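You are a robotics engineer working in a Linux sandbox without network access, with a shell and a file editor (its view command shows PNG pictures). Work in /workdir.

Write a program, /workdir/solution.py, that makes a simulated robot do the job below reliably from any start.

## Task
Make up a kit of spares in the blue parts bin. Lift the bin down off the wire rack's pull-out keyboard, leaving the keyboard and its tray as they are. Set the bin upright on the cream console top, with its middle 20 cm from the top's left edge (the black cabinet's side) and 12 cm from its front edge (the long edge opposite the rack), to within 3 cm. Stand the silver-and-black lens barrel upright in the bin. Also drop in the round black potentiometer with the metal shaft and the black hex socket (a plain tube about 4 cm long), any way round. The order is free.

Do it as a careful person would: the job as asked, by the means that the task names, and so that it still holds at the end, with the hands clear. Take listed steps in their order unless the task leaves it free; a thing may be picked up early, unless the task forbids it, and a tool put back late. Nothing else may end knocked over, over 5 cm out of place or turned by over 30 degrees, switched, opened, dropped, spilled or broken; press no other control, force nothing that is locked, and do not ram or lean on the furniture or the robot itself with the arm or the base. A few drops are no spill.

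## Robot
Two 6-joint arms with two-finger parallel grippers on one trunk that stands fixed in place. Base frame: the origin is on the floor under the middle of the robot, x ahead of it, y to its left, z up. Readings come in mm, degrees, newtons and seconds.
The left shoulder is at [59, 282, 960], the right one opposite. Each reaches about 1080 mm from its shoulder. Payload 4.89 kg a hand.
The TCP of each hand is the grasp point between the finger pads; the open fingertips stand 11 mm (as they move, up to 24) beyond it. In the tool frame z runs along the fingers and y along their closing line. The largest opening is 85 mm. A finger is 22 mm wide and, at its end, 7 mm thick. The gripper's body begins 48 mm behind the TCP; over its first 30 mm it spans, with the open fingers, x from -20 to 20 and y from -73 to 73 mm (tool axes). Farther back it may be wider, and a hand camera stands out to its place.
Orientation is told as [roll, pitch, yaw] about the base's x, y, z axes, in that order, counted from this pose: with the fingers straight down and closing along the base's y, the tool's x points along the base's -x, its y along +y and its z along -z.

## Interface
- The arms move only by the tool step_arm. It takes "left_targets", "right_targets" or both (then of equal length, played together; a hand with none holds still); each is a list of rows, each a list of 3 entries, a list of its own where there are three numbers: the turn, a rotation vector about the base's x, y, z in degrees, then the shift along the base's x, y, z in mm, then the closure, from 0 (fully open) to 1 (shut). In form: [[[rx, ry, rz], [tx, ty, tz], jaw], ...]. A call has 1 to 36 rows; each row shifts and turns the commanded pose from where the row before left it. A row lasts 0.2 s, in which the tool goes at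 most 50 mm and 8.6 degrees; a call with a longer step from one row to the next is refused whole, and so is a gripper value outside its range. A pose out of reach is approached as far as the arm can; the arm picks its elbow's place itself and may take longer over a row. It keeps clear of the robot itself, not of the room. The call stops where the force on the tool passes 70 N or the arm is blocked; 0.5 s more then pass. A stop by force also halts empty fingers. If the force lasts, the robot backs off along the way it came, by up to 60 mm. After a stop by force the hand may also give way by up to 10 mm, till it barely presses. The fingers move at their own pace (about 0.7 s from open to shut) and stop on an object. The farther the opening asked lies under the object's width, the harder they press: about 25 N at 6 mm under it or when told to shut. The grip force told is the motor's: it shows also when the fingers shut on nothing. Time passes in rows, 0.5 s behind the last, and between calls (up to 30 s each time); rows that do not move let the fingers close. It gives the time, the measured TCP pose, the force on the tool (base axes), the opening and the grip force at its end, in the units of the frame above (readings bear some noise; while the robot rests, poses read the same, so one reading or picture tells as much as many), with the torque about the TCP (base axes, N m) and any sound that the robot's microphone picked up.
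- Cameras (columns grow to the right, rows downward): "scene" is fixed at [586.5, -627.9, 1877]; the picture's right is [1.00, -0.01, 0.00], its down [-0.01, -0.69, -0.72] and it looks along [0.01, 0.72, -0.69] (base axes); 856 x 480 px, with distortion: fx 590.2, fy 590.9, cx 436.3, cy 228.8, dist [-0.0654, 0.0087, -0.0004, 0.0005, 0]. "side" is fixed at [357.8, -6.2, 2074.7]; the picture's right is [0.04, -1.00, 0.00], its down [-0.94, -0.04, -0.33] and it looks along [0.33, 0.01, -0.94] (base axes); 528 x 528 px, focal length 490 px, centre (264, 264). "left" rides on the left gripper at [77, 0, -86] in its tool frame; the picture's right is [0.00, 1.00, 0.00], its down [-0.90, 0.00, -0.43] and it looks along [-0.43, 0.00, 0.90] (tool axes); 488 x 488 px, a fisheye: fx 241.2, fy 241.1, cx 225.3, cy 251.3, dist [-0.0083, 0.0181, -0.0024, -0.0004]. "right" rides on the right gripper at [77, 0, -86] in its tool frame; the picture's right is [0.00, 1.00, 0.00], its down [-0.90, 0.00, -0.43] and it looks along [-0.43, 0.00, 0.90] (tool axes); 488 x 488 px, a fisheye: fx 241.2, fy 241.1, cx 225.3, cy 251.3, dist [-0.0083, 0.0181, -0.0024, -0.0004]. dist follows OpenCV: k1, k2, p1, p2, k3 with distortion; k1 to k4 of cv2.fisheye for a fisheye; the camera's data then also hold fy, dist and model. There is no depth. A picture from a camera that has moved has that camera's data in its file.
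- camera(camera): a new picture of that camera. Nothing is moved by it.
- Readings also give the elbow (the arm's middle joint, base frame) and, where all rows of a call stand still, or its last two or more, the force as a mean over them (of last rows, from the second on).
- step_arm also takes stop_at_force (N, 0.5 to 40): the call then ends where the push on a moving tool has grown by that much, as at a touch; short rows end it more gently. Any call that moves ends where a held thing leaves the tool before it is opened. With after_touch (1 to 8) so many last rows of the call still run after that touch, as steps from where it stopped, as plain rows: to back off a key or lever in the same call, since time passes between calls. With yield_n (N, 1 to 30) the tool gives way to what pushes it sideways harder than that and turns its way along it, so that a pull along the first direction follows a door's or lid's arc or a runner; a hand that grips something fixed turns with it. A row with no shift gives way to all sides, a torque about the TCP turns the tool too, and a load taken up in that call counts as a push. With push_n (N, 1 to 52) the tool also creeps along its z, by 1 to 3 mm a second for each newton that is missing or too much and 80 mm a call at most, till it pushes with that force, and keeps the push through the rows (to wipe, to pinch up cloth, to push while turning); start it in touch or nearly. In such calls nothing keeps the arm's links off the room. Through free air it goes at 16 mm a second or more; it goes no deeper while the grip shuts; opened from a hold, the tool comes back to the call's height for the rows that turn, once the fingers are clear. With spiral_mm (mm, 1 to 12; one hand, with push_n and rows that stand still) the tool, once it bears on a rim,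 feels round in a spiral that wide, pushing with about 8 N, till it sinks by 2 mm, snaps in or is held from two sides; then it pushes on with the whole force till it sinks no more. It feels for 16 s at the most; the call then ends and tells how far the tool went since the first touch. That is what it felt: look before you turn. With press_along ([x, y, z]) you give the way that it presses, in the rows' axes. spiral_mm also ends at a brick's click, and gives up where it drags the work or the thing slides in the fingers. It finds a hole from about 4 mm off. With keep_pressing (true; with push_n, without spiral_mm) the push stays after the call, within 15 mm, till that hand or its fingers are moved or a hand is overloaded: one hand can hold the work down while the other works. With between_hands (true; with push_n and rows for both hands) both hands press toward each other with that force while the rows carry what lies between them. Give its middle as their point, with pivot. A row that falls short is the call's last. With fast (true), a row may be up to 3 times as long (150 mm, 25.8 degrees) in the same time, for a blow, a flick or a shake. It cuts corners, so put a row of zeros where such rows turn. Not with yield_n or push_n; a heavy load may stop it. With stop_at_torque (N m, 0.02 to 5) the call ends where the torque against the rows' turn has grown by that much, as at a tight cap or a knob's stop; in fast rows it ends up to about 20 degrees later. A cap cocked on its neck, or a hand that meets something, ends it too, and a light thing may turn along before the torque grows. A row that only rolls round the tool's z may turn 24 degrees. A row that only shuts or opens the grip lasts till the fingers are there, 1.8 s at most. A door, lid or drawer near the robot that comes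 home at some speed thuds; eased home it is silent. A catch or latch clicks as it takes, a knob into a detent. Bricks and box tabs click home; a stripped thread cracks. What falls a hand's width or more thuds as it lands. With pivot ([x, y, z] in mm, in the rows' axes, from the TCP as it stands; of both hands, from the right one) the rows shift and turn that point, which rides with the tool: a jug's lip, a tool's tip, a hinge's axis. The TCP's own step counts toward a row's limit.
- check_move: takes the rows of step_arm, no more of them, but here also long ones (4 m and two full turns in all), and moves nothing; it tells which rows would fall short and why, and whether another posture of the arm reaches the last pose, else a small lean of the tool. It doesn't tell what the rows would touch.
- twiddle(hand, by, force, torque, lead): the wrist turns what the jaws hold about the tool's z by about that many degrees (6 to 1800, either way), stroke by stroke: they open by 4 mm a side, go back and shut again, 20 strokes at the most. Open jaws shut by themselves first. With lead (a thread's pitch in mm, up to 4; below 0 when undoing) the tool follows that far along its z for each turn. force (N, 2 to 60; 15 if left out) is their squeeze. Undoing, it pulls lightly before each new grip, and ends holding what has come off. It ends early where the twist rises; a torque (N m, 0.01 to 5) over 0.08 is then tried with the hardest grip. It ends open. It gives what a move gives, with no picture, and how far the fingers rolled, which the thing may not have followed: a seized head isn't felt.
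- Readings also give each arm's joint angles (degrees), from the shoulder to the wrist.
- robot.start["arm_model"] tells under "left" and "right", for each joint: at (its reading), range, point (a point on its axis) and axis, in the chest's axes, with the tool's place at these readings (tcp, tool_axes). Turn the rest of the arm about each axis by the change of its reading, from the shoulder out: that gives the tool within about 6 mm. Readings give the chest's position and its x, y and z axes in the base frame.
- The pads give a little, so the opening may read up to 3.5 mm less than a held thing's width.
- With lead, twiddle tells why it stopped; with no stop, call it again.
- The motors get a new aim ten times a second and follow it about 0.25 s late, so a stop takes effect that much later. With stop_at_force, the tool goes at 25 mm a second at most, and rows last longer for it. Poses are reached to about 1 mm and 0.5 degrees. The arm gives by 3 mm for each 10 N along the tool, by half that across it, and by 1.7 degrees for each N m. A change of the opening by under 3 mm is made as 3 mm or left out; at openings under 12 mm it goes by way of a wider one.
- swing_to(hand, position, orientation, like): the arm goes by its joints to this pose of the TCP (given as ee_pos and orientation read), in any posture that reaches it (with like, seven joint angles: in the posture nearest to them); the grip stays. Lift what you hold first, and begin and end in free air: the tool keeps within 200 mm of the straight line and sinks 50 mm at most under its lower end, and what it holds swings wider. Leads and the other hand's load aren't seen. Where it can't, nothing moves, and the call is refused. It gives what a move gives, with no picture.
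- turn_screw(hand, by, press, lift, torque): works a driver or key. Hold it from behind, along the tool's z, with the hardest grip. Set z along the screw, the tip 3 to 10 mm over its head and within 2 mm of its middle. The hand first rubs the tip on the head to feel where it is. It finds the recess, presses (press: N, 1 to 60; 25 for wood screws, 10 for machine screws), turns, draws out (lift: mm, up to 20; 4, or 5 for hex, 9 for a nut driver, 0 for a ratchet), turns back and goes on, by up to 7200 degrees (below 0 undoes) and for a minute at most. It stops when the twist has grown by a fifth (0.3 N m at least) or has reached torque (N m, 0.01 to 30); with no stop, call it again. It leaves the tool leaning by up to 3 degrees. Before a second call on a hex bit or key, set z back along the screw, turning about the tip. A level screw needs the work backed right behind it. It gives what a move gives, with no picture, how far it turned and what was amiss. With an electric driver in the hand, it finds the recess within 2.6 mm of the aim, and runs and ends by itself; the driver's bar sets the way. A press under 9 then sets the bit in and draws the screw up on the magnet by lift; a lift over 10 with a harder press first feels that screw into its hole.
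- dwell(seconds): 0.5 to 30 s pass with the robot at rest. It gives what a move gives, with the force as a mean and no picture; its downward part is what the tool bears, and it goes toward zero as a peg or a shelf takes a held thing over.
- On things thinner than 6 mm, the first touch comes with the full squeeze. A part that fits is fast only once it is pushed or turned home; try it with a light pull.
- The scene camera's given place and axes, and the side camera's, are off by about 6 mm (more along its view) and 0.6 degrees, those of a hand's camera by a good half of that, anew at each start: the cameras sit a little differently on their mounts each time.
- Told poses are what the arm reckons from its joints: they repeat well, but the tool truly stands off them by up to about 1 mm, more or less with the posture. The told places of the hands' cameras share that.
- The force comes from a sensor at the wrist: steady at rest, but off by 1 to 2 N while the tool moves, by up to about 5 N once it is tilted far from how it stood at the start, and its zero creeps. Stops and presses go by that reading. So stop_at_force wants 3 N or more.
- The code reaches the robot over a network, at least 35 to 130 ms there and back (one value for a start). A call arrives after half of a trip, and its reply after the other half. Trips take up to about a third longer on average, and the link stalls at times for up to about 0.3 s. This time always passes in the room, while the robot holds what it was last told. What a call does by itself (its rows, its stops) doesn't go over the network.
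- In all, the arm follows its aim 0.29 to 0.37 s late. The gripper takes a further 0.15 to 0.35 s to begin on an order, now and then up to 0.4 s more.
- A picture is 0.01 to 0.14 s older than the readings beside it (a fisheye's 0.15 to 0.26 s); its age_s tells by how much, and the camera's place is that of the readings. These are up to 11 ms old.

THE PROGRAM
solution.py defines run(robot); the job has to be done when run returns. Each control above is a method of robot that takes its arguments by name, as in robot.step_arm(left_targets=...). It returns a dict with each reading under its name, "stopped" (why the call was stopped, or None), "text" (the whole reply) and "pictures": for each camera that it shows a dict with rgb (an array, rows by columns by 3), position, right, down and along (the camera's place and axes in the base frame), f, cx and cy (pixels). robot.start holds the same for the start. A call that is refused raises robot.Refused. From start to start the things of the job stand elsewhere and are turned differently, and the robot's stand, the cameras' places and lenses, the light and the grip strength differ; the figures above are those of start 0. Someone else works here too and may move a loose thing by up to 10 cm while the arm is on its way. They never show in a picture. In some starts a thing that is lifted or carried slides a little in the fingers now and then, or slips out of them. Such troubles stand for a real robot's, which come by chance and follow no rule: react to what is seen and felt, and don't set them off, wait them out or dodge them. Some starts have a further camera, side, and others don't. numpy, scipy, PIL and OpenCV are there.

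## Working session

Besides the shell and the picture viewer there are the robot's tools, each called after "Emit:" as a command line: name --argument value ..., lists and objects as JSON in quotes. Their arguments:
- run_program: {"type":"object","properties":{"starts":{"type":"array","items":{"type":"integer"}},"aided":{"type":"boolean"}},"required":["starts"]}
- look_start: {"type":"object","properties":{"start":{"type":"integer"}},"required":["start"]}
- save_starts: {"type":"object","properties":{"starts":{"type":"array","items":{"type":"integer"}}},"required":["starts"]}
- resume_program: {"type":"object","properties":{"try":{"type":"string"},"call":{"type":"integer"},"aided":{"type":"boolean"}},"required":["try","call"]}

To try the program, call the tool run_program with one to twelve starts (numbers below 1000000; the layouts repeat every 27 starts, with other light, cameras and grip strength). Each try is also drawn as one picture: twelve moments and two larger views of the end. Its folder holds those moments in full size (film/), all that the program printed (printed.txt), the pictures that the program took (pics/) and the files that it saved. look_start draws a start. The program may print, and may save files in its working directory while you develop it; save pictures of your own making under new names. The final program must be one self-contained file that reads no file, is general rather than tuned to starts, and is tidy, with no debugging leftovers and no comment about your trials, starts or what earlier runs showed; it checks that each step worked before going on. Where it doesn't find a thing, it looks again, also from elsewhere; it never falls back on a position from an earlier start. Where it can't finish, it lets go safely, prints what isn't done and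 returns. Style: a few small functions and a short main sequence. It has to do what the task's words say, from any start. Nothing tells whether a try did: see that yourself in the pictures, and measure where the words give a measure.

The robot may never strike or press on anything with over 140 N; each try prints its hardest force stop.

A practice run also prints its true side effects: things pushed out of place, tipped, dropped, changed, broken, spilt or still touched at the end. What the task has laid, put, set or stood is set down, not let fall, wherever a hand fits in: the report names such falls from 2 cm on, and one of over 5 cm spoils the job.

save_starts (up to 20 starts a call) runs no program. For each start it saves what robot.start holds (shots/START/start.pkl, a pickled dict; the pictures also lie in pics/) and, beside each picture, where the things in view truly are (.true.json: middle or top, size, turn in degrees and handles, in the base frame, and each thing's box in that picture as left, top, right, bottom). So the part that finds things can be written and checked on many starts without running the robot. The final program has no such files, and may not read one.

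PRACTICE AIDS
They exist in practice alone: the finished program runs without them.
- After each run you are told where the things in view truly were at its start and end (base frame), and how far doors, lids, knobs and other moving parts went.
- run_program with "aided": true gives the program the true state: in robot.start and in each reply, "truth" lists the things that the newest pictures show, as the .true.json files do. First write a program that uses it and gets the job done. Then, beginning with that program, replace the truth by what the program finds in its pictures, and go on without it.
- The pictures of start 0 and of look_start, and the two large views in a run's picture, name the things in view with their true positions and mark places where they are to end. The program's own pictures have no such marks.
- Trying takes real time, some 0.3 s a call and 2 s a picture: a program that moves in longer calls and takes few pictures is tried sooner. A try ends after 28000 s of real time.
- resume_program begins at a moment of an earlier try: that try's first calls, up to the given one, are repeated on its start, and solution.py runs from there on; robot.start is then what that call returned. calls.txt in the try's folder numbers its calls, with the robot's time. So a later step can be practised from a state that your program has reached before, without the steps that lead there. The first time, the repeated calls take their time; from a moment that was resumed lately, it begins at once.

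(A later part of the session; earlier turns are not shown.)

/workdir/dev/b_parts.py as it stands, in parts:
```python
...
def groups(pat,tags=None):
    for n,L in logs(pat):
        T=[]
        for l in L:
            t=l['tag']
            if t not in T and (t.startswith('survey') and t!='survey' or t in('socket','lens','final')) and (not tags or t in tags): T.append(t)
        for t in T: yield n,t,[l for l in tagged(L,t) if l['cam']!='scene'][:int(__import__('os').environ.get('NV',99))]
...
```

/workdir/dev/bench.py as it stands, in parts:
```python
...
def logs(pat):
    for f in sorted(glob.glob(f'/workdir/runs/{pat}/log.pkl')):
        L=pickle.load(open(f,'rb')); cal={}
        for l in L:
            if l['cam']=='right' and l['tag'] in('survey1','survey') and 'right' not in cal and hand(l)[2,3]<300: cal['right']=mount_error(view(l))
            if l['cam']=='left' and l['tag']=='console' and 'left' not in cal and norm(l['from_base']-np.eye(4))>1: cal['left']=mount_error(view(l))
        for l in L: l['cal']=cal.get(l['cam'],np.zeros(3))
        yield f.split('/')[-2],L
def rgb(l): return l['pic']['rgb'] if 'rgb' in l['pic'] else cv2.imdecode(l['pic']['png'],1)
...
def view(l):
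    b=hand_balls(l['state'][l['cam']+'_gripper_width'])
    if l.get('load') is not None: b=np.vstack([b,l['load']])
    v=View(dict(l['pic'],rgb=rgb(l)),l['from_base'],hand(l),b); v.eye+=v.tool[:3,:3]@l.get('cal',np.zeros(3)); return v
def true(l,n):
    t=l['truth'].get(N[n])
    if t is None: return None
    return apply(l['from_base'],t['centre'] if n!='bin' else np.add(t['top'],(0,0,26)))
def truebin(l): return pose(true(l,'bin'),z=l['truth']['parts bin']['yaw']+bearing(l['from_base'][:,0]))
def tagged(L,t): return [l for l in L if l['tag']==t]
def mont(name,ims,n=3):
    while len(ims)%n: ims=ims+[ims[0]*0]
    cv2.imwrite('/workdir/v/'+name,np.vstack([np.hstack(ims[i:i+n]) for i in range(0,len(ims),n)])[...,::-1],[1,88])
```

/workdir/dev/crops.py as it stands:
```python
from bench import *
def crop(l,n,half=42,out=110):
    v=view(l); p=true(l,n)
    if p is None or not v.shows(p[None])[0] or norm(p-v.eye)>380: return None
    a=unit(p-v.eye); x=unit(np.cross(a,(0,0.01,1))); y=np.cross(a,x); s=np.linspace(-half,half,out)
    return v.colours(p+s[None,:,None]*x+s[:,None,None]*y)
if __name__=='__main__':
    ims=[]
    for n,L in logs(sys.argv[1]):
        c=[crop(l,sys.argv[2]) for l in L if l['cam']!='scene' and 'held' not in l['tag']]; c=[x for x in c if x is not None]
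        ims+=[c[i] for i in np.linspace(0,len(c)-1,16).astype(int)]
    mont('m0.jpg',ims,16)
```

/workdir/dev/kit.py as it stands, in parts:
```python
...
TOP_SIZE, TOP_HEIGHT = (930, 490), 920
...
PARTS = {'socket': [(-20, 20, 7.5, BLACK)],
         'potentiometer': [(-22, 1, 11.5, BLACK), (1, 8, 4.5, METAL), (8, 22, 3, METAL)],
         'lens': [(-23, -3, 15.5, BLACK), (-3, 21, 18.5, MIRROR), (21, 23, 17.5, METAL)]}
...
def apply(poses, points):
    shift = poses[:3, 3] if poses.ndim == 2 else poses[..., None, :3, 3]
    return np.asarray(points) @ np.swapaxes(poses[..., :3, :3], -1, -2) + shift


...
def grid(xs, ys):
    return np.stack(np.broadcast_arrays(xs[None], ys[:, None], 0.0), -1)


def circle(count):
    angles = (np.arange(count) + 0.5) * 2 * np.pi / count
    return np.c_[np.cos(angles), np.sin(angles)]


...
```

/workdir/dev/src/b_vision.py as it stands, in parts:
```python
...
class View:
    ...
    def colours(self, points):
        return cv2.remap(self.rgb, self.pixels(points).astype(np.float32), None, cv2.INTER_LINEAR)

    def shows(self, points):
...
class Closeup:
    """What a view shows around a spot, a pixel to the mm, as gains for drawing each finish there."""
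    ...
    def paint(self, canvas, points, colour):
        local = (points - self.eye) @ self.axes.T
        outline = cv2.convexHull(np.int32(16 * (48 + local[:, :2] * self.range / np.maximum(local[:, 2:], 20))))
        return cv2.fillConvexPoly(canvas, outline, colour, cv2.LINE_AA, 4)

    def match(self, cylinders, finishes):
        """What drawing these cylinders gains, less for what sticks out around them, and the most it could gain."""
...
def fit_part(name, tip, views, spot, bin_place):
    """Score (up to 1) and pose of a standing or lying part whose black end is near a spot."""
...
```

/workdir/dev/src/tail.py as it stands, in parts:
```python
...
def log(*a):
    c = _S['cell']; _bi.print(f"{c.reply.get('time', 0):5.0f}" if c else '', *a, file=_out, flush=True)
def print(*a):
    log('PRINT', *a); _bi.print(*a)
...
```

View /workdir/v/m0.jpg

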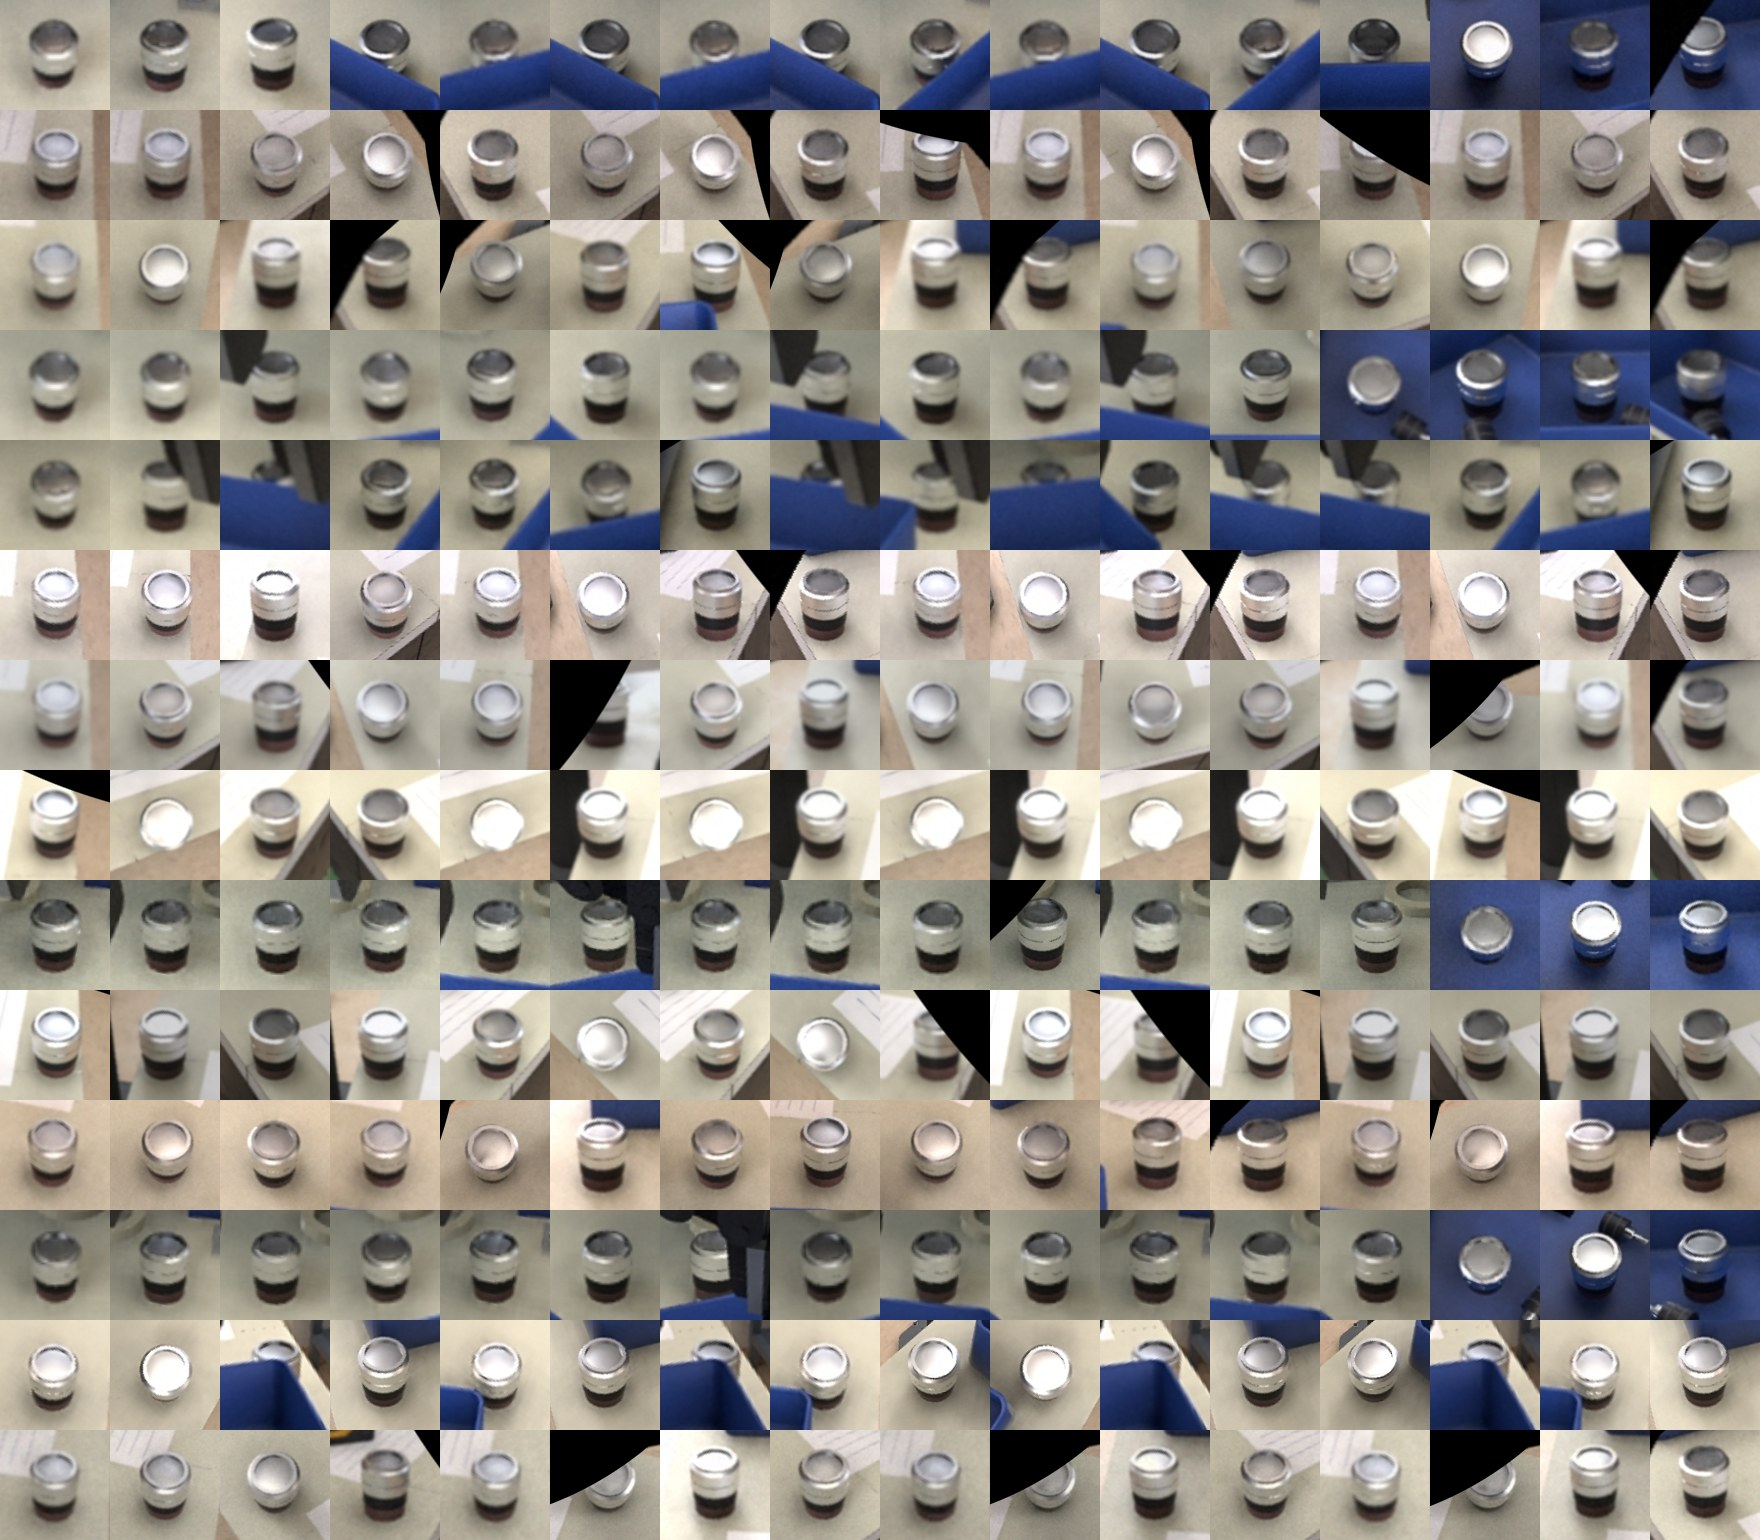

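```bash
cd /workdir/dev; export OMP_NUM_THREADS=1; python3 - <<'E'
from crops import *
ims=[]
for n,L in logs('00[78]*'):
  for part in ('socket','potentiometer'):
    c=[crop(l,part,half=50) for l in L if l['cam']!='scene' and 'held' not in l['tag']]; c=[x for x in c if x is not None]
    ims+=[c[i] for i in np.linspace(0,len(c)-1,8).astype(int)]
mont('m0.jpg',ims,16)
E
```

```text
(no output)
```

View /workdir/v/m0.jpg

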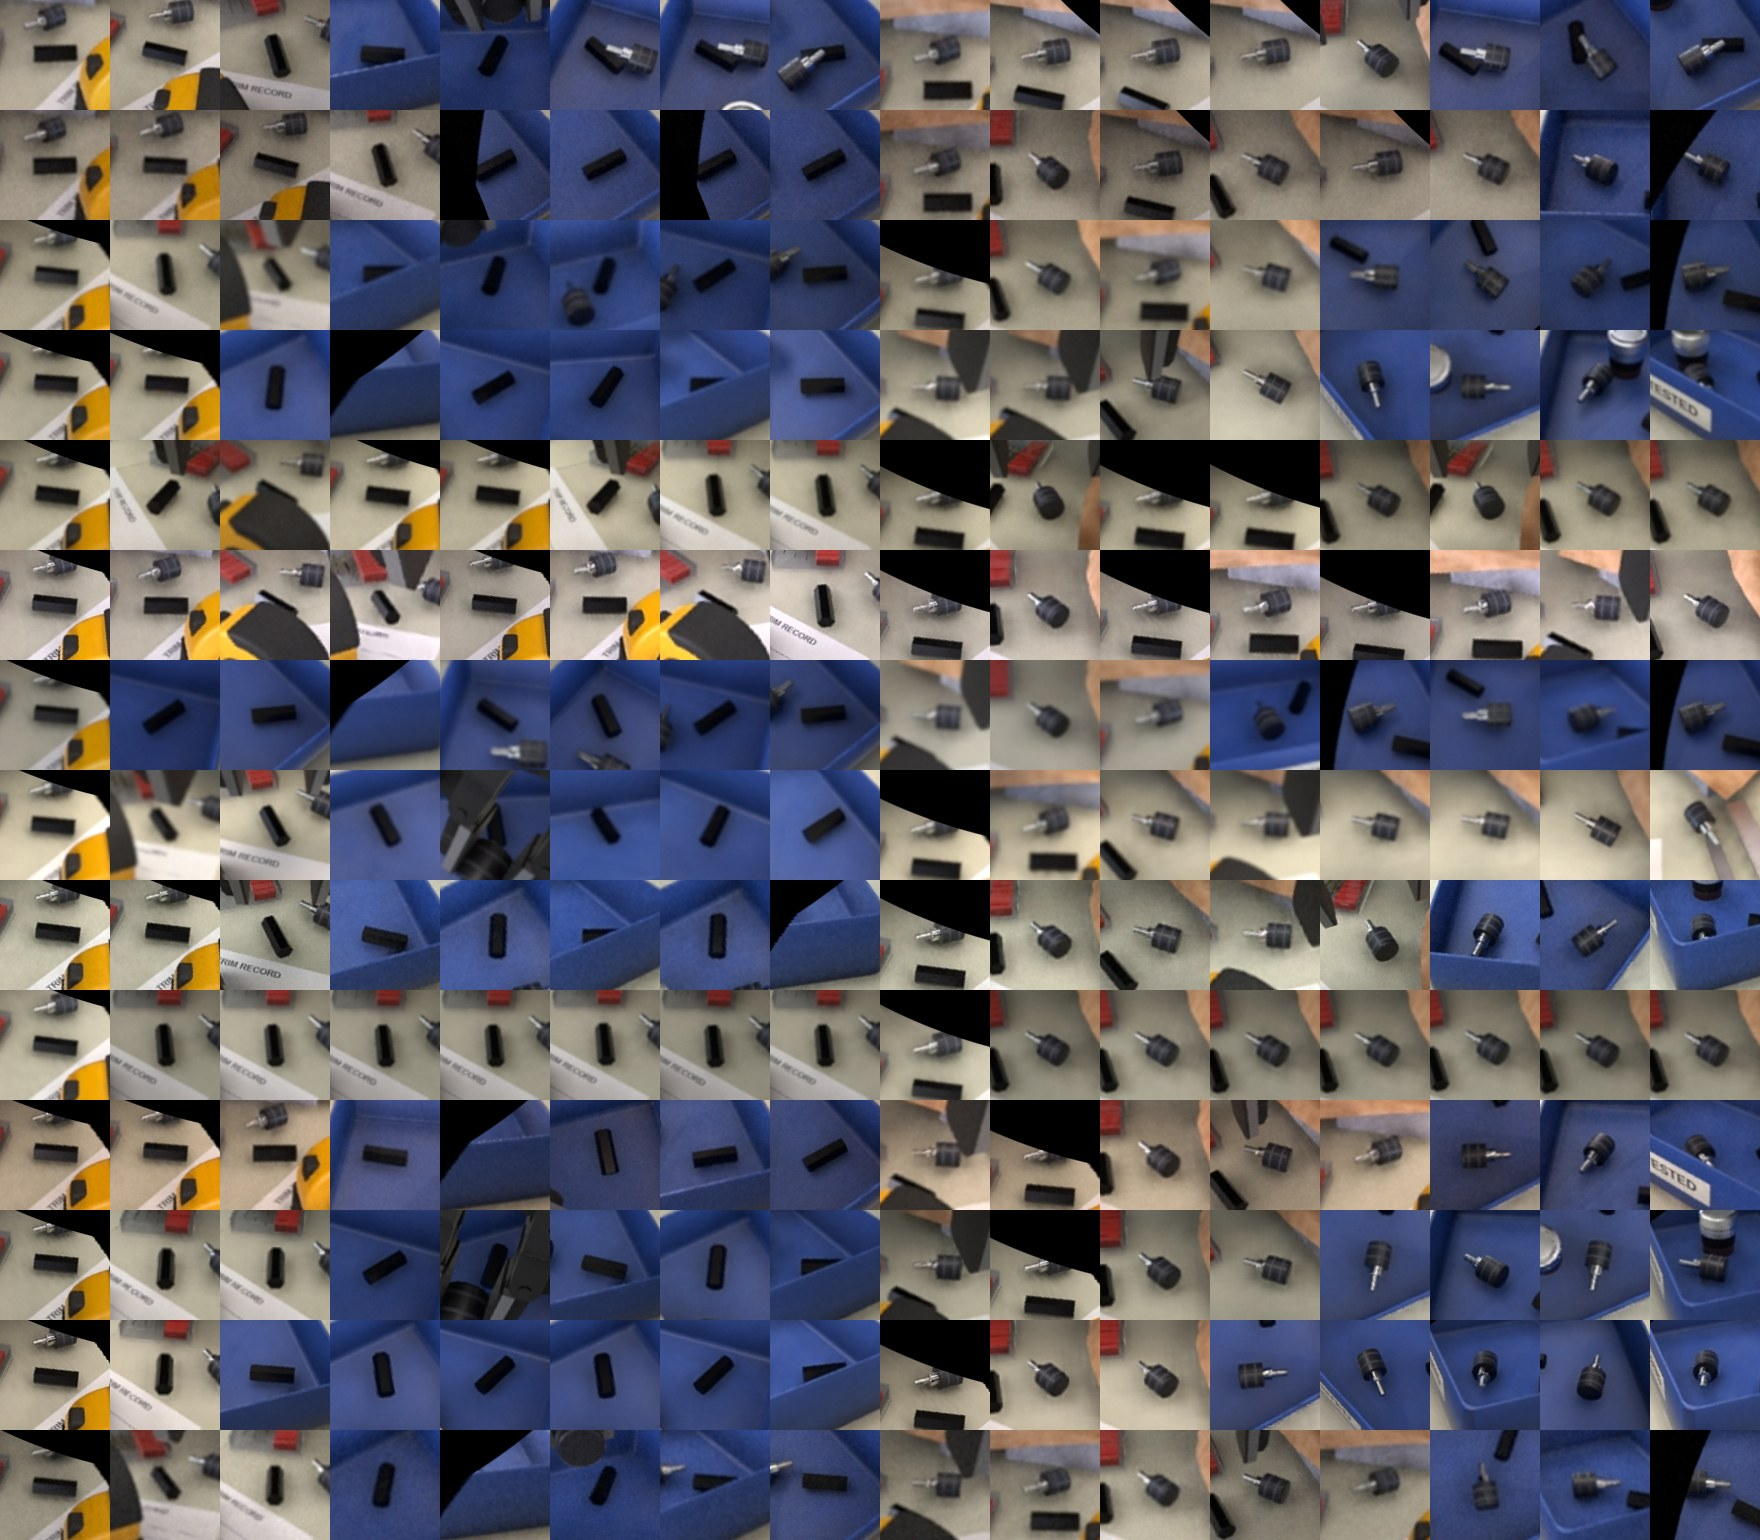

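```bash
cd /workdir/dev; export OMP_NUM_THREADS=1; cat > t_diag.py <<'E'
from bench import *
part=sys.argv[2]; tip=0 if part=='lens' else 90
ims=[]
for n,L in logs(sys.argv[1]):
    g=[l for l in tagged(L,sys.argv[3]) if l['cam']!='scene'][:7]
    if not g: continue
    V=[view(l) for l in g]; l=g[-1]; B=truebin(l); t=true(l,part)
    s,P=fit_part(part,tip,V,t[:2],B)
    cyl=np.array([[(*point, end) for end in ends for point in radius * circle(12)] for *ends, radius, _ in PARTS[part]]); fin=[f for *_,f in PARTS[part]]
    o=[]; row=[]
    for v in V:
        c=Closeup(v,t[:2],B)
        if not c.weight: continue
        g_,st=c.match(apply(P,cyl),fin); o.append(f'{g_/max(st,1e-9):.2f}({st:.0f})')
        middle=np.array([*t[:2],15]); span=np.arange(-48,48); im=v.colours(middle+grid(span,span)@c.axes).copy()
        can=np.zeros((96,96,3),np.uint8)
        for k,f in zip(apply(P,cyl),fin): c.paint(can,k,f)
        cs=cv2.findContours(np.uint8(can[...,2]>127),cv2.RETR_LIST,cv2.CHAIN_APPROX_NONE)[0]
        m=np.uint8(np.clip(np.dstack([(c.gains[...,0]+c.gains[...,2])*127+128,c.stray*255,c.stakes[...,0]*100]),0,255)); cv2.drawContours(m,cs,-1,(255,255,255),1)
        row+=[im,m]
    print(n,round(s,2),*o); ims+=(row+[row[0]*0]*10)[:10]
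mont('m0.jpg',[cv2.resize(i,None,fx=1.6,fy=1.6) for i in ims[:80]],10)
E
python3 t_diag.py '008*4[1-8]' potentiometer survey1
```

```text
008_start41 0.26 0.20(253) -0.01(143) 0.38(309) 0.30(680) 0.32(509)
008_start42 0.29 0.19(253) -0.20(16) 0.44(304) 0.30(700) 0.31(536)
008_start43 0.23 0.07(245) 0.06(86) -0.02(374) 0.33(675) 0.46(490)
008_start44 0.25 0.24(254) 0.16(219) 0.37(333) 0.24(649) 0.28(499)
008_start45 0.18 0.09(252) -0.20(39) 0.17(332) 0.24(661) 0.24(512)
008_start46 0.26 0.14(251) 0.18(102) 0.26(326) 0.26(664) 0.42(508)
008_start47 0.26 0.09(251) 0.25(214) 0.31(331) 0.24(672) 0.43(495)
008_start48 0.26 0.25(250) 0.29(302) 0.22(367) 0.28(677) 0.32(491)
```

View /workdir/v/m0.jpg

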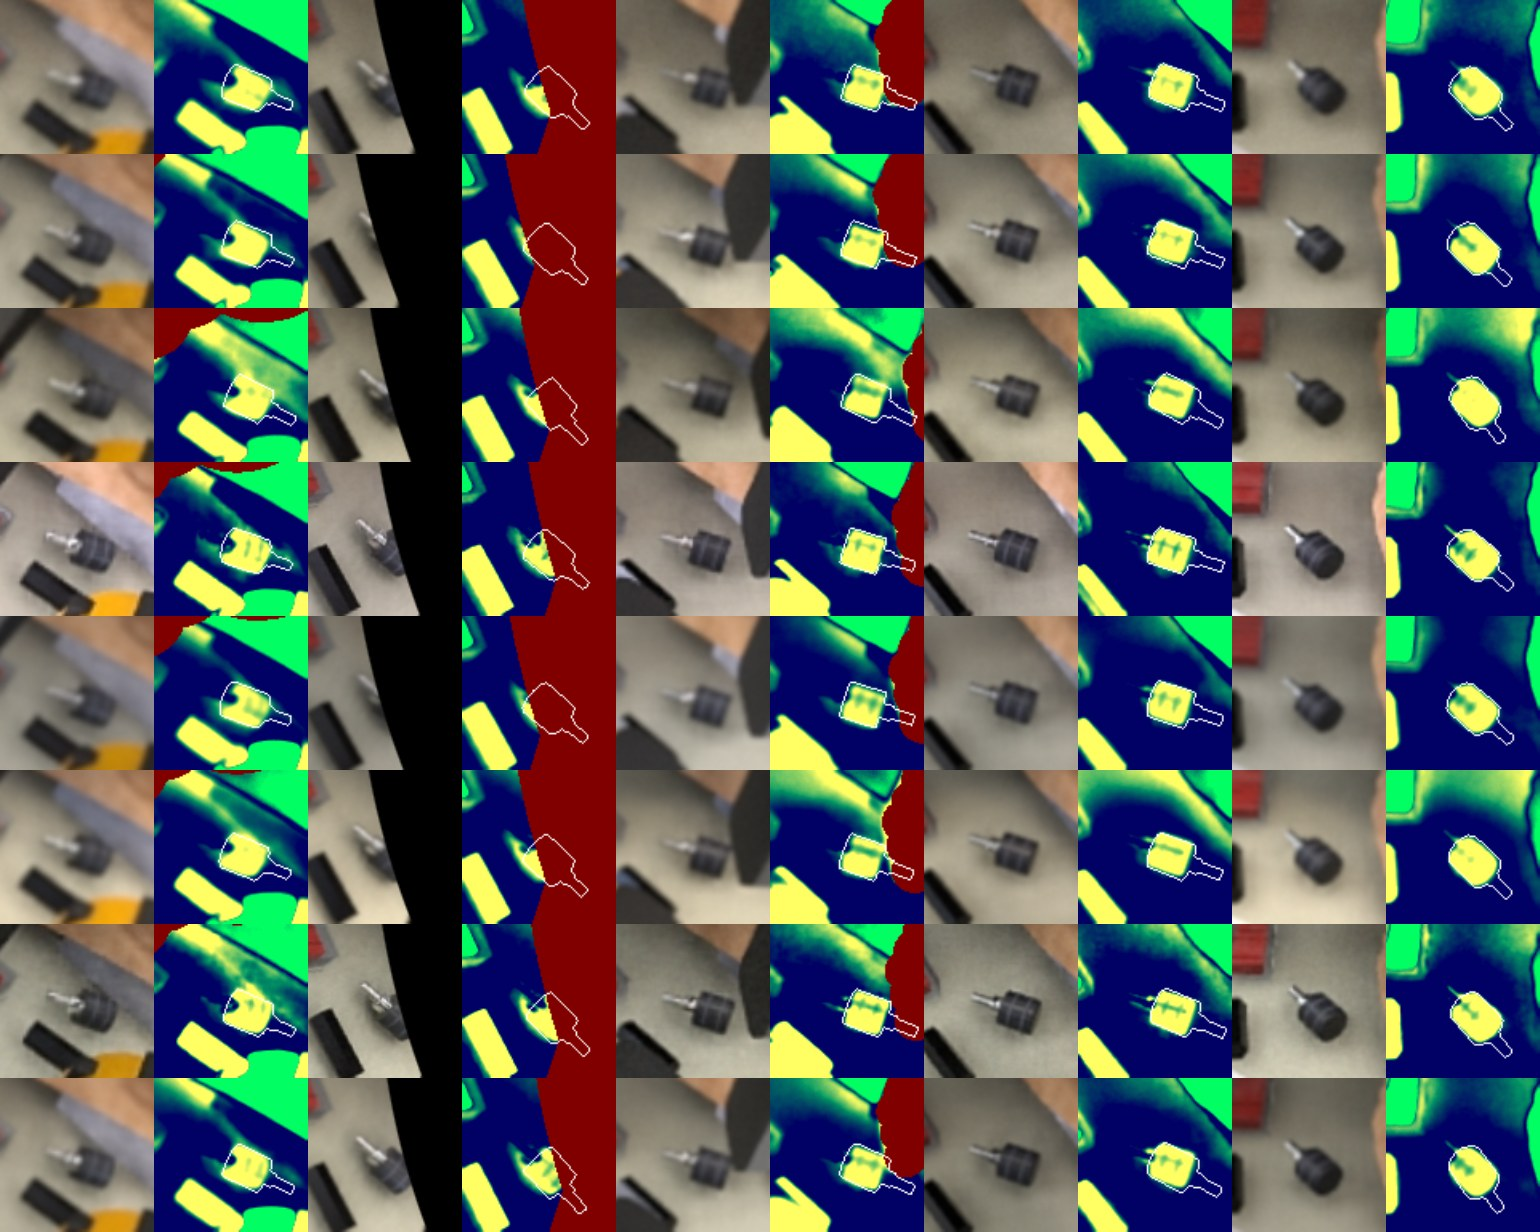

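```bash
cd /workdir/dev; export OMP_NUM_THREADS=1; cat > t_ring.py <<'E'
from bench import *
from b_parts import groups
import os
R0,R1,EPS=map(float,os.environ.get('P','13,19,0.02').split(','))
sp=np.arange(-22,23); Z=sp[None]+1j*sp[:,None]; K=((abs(Z)>R0)&(abs(Z)<R1))*(Z/np.maximum(abs(Z),1))**2; K/=abs(K).sum()
def ring(v):
    pts=grid(*map(np.arange,TOP_SIZE))+(0,0,47); rgb=v.colours(pts); shown=v.shows(pts)
    light=cv2.GaussianBlur(np.log(np.float32(rgb[...,1])+20),(0,0),1)
    gy,gx=np.gradient(light); s=gx+1j*gy; e=s**2/(abs(s)**2+EPS**2)*shown
    r=cv2.filter2D(np.float32(e.real),-1,np.float32(K.real))+cv2.filter2D(np.float32(e.imag),-1,np.float32(K.imag))
    w=cv2.filter2D(np.float32(shown),-1,np.float32(abs(K))); q=np.minimum(1,(230/norm(pts-v.eye,axis=-1))**3)
    return r*q,w*q
def one(a):
    n,tag,g=a; V=[view(l) for l in g]; t=true(g[-1],'lens'); R=[ring(v) for v in V]
    M=sum(r for r,w in R)/(sum(w for r,w in R)+0.5); yy,xx=np.mgrid[:490,:930]; d=np.hypot(xx-t[0],yy-t[1])
    i=np.unravel_index(np.where(d<10,M,-1).argmax(),M.shape); j=np.unravel_index(np.where(d>25,M,-1).argmax(),M.shape)
    return f'{n[9:]} {tag[-1]} {t[:2].round()} {M[i]:.2f} e{d[i]:.0f} F{M[j]:.2f}@{j[1]},{j[0]} '+' '.join(f'{r[i]/w[i]:.2f}' for r,w in R if w[i]>0.3)
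if __name__=='__main__':
    from multiprocessing import Pool
    cv2.setNumThreads(1)
    with Pool(2) as P:
        for r in P.imap(one,groups(sys.argv[1],sys.argv[2].split(','))): print(r,flush=True)
E
NV=7 python3 t_ring.py '00[78]*' survey1,survey2,survey5
```

```text
31 1 [237. 236.] 0.53 e2 F0.21@259,210 0.59 0.55 0.66 0.76
31 2 [237. 236.] 0.52 e2 F0.21@118,194 0.63 0.51 0.67 0.68
31 5 [237. 236.] 0.54 e2 F0.21@531,123 0.59 0.63 0.68 0.68
40 1 [419.  31.] 0.26 e3 F0.19@747,134 
40 2 [419.  31.] 0.25 e3 F0.19@281,186 
41 1 [370.  34.] 0.40 e1 F0.19@487,131 0.29 0.49 0.45 0.56
41 2 [370.  34.] 0.37 e2 F0.20@486,131 0.25 0.57 0.42 0.37
41 5 [370.  34.] 0.37 e2 F0.20@526,121 0.33 0.55 0.42 0.35
42 1 [217. 275.] 0.40 e4 F0.22@492,137 0.26 0.49 0.61
42 2 [217. 275.] 0.37 e4 F0.22@0,207 0.16 0.44 0.69
42 5 [158. 125.] 0.57 e2 F0.23@491,136 0.53 0.78 0.71 0.65
43 1 [223. 240.] 0.52 e1 F0.22@522,128 0.44 0.57 0.60 0.77
43 2 [223. 240.] 0.47 e3 F0.22@483,139 0.51 0.38 0.58 0.74
43 5 [223. 240.] 0.49 e1 F0.22@483,139 0.55 0.55 0.55 0.68
44 1 [404.  22.] 0.44 e1 F0.20@527,129 0.53 0.62 0.31
44 2 [404.  22.] 0.45 e1 F0.20@522,123 0.55 0.66 0.32
45 1 [397.  35.] 0.38 e2 F0.23@486,140 0.35 0.48 0.51 0.48 0.45
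45 2 [397.  35.] 0.40 e2 F0.23@487,140 0.36 0.50 0.49 0.48 0.47
45 5 [397.  35.] 0.39 e2 F0.22@486,140 0.39 0.49 0.51 0.45 0.46
46 1 [485.  18.] 0.41 e2 F0.22@526,123 0.53 0.51 0.51
46 2 [485.  18.] 0.40 e3 F0.22@524,122 0.51 0.45 0.57
46 5 [485.  18.] 0.39 e1 F0.23@524,122 0.53 0.47 0.47
47 1 [247. 282.] 0.41 e4 F0.20@523,121 0.26 0.57 0.63
47 2 [247. 282.] 0.41 e5 F0.21@524,119 0.22 0.59 0.67
47 5 [163. 122.] 0.59 e1 F0.21@522,121 0.54 0.75 0.68 0.75
48 1 [458.  13.] 0.39 e2 F0.20@523,113 0.53 0.44 0.49
48 2 [458.  13.] 0.36 e2 F0.19@521,113 0.50 0.43 0.48
48 5 [458.  13.] 0.37 e1 F0.19@523,113 0.51 0.43 0.49
49 1 [375.  56.] 0.45 e2 F0.20@529,116 0.37 0.55 0.51 0.60 0.45
49 2 [375.  56.] 0.45 e2 F0.20@529,115 0.40 0.58 0.53 0.50 0.56
50 1 [252. 277.] 0.38 e5 F0.20@489,133 0.15 0.58 0.60
50 2 [252. 277.] 0.40 e4 F0.20@489,133 0.18 0.55 0.66
50 5 [159. 122.] 0.60 e2 F0.20@490,133 0.53 0.84 0.63 0.75
51 1 [336.  41.] 0.48 e2 F0.21@526,117 0.44 0.61 0.53 0.60
51 2 [336.  41.] 0.48 e2 F0.19@526,118 0.40 0.62 0.48 0.59
51 5 [336.  41.] 0.51 e2 F0.20@527,117 0.45 0.64 0.51 0.60
52 1 [416.  43.] 0.41 e3 F0.20@489,131 0.50 0.51 0.43 0.60
52 2 [416.  43.] 0.41 e2 F0.21@489,131 0.53 0.43 0.51 0.47
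```

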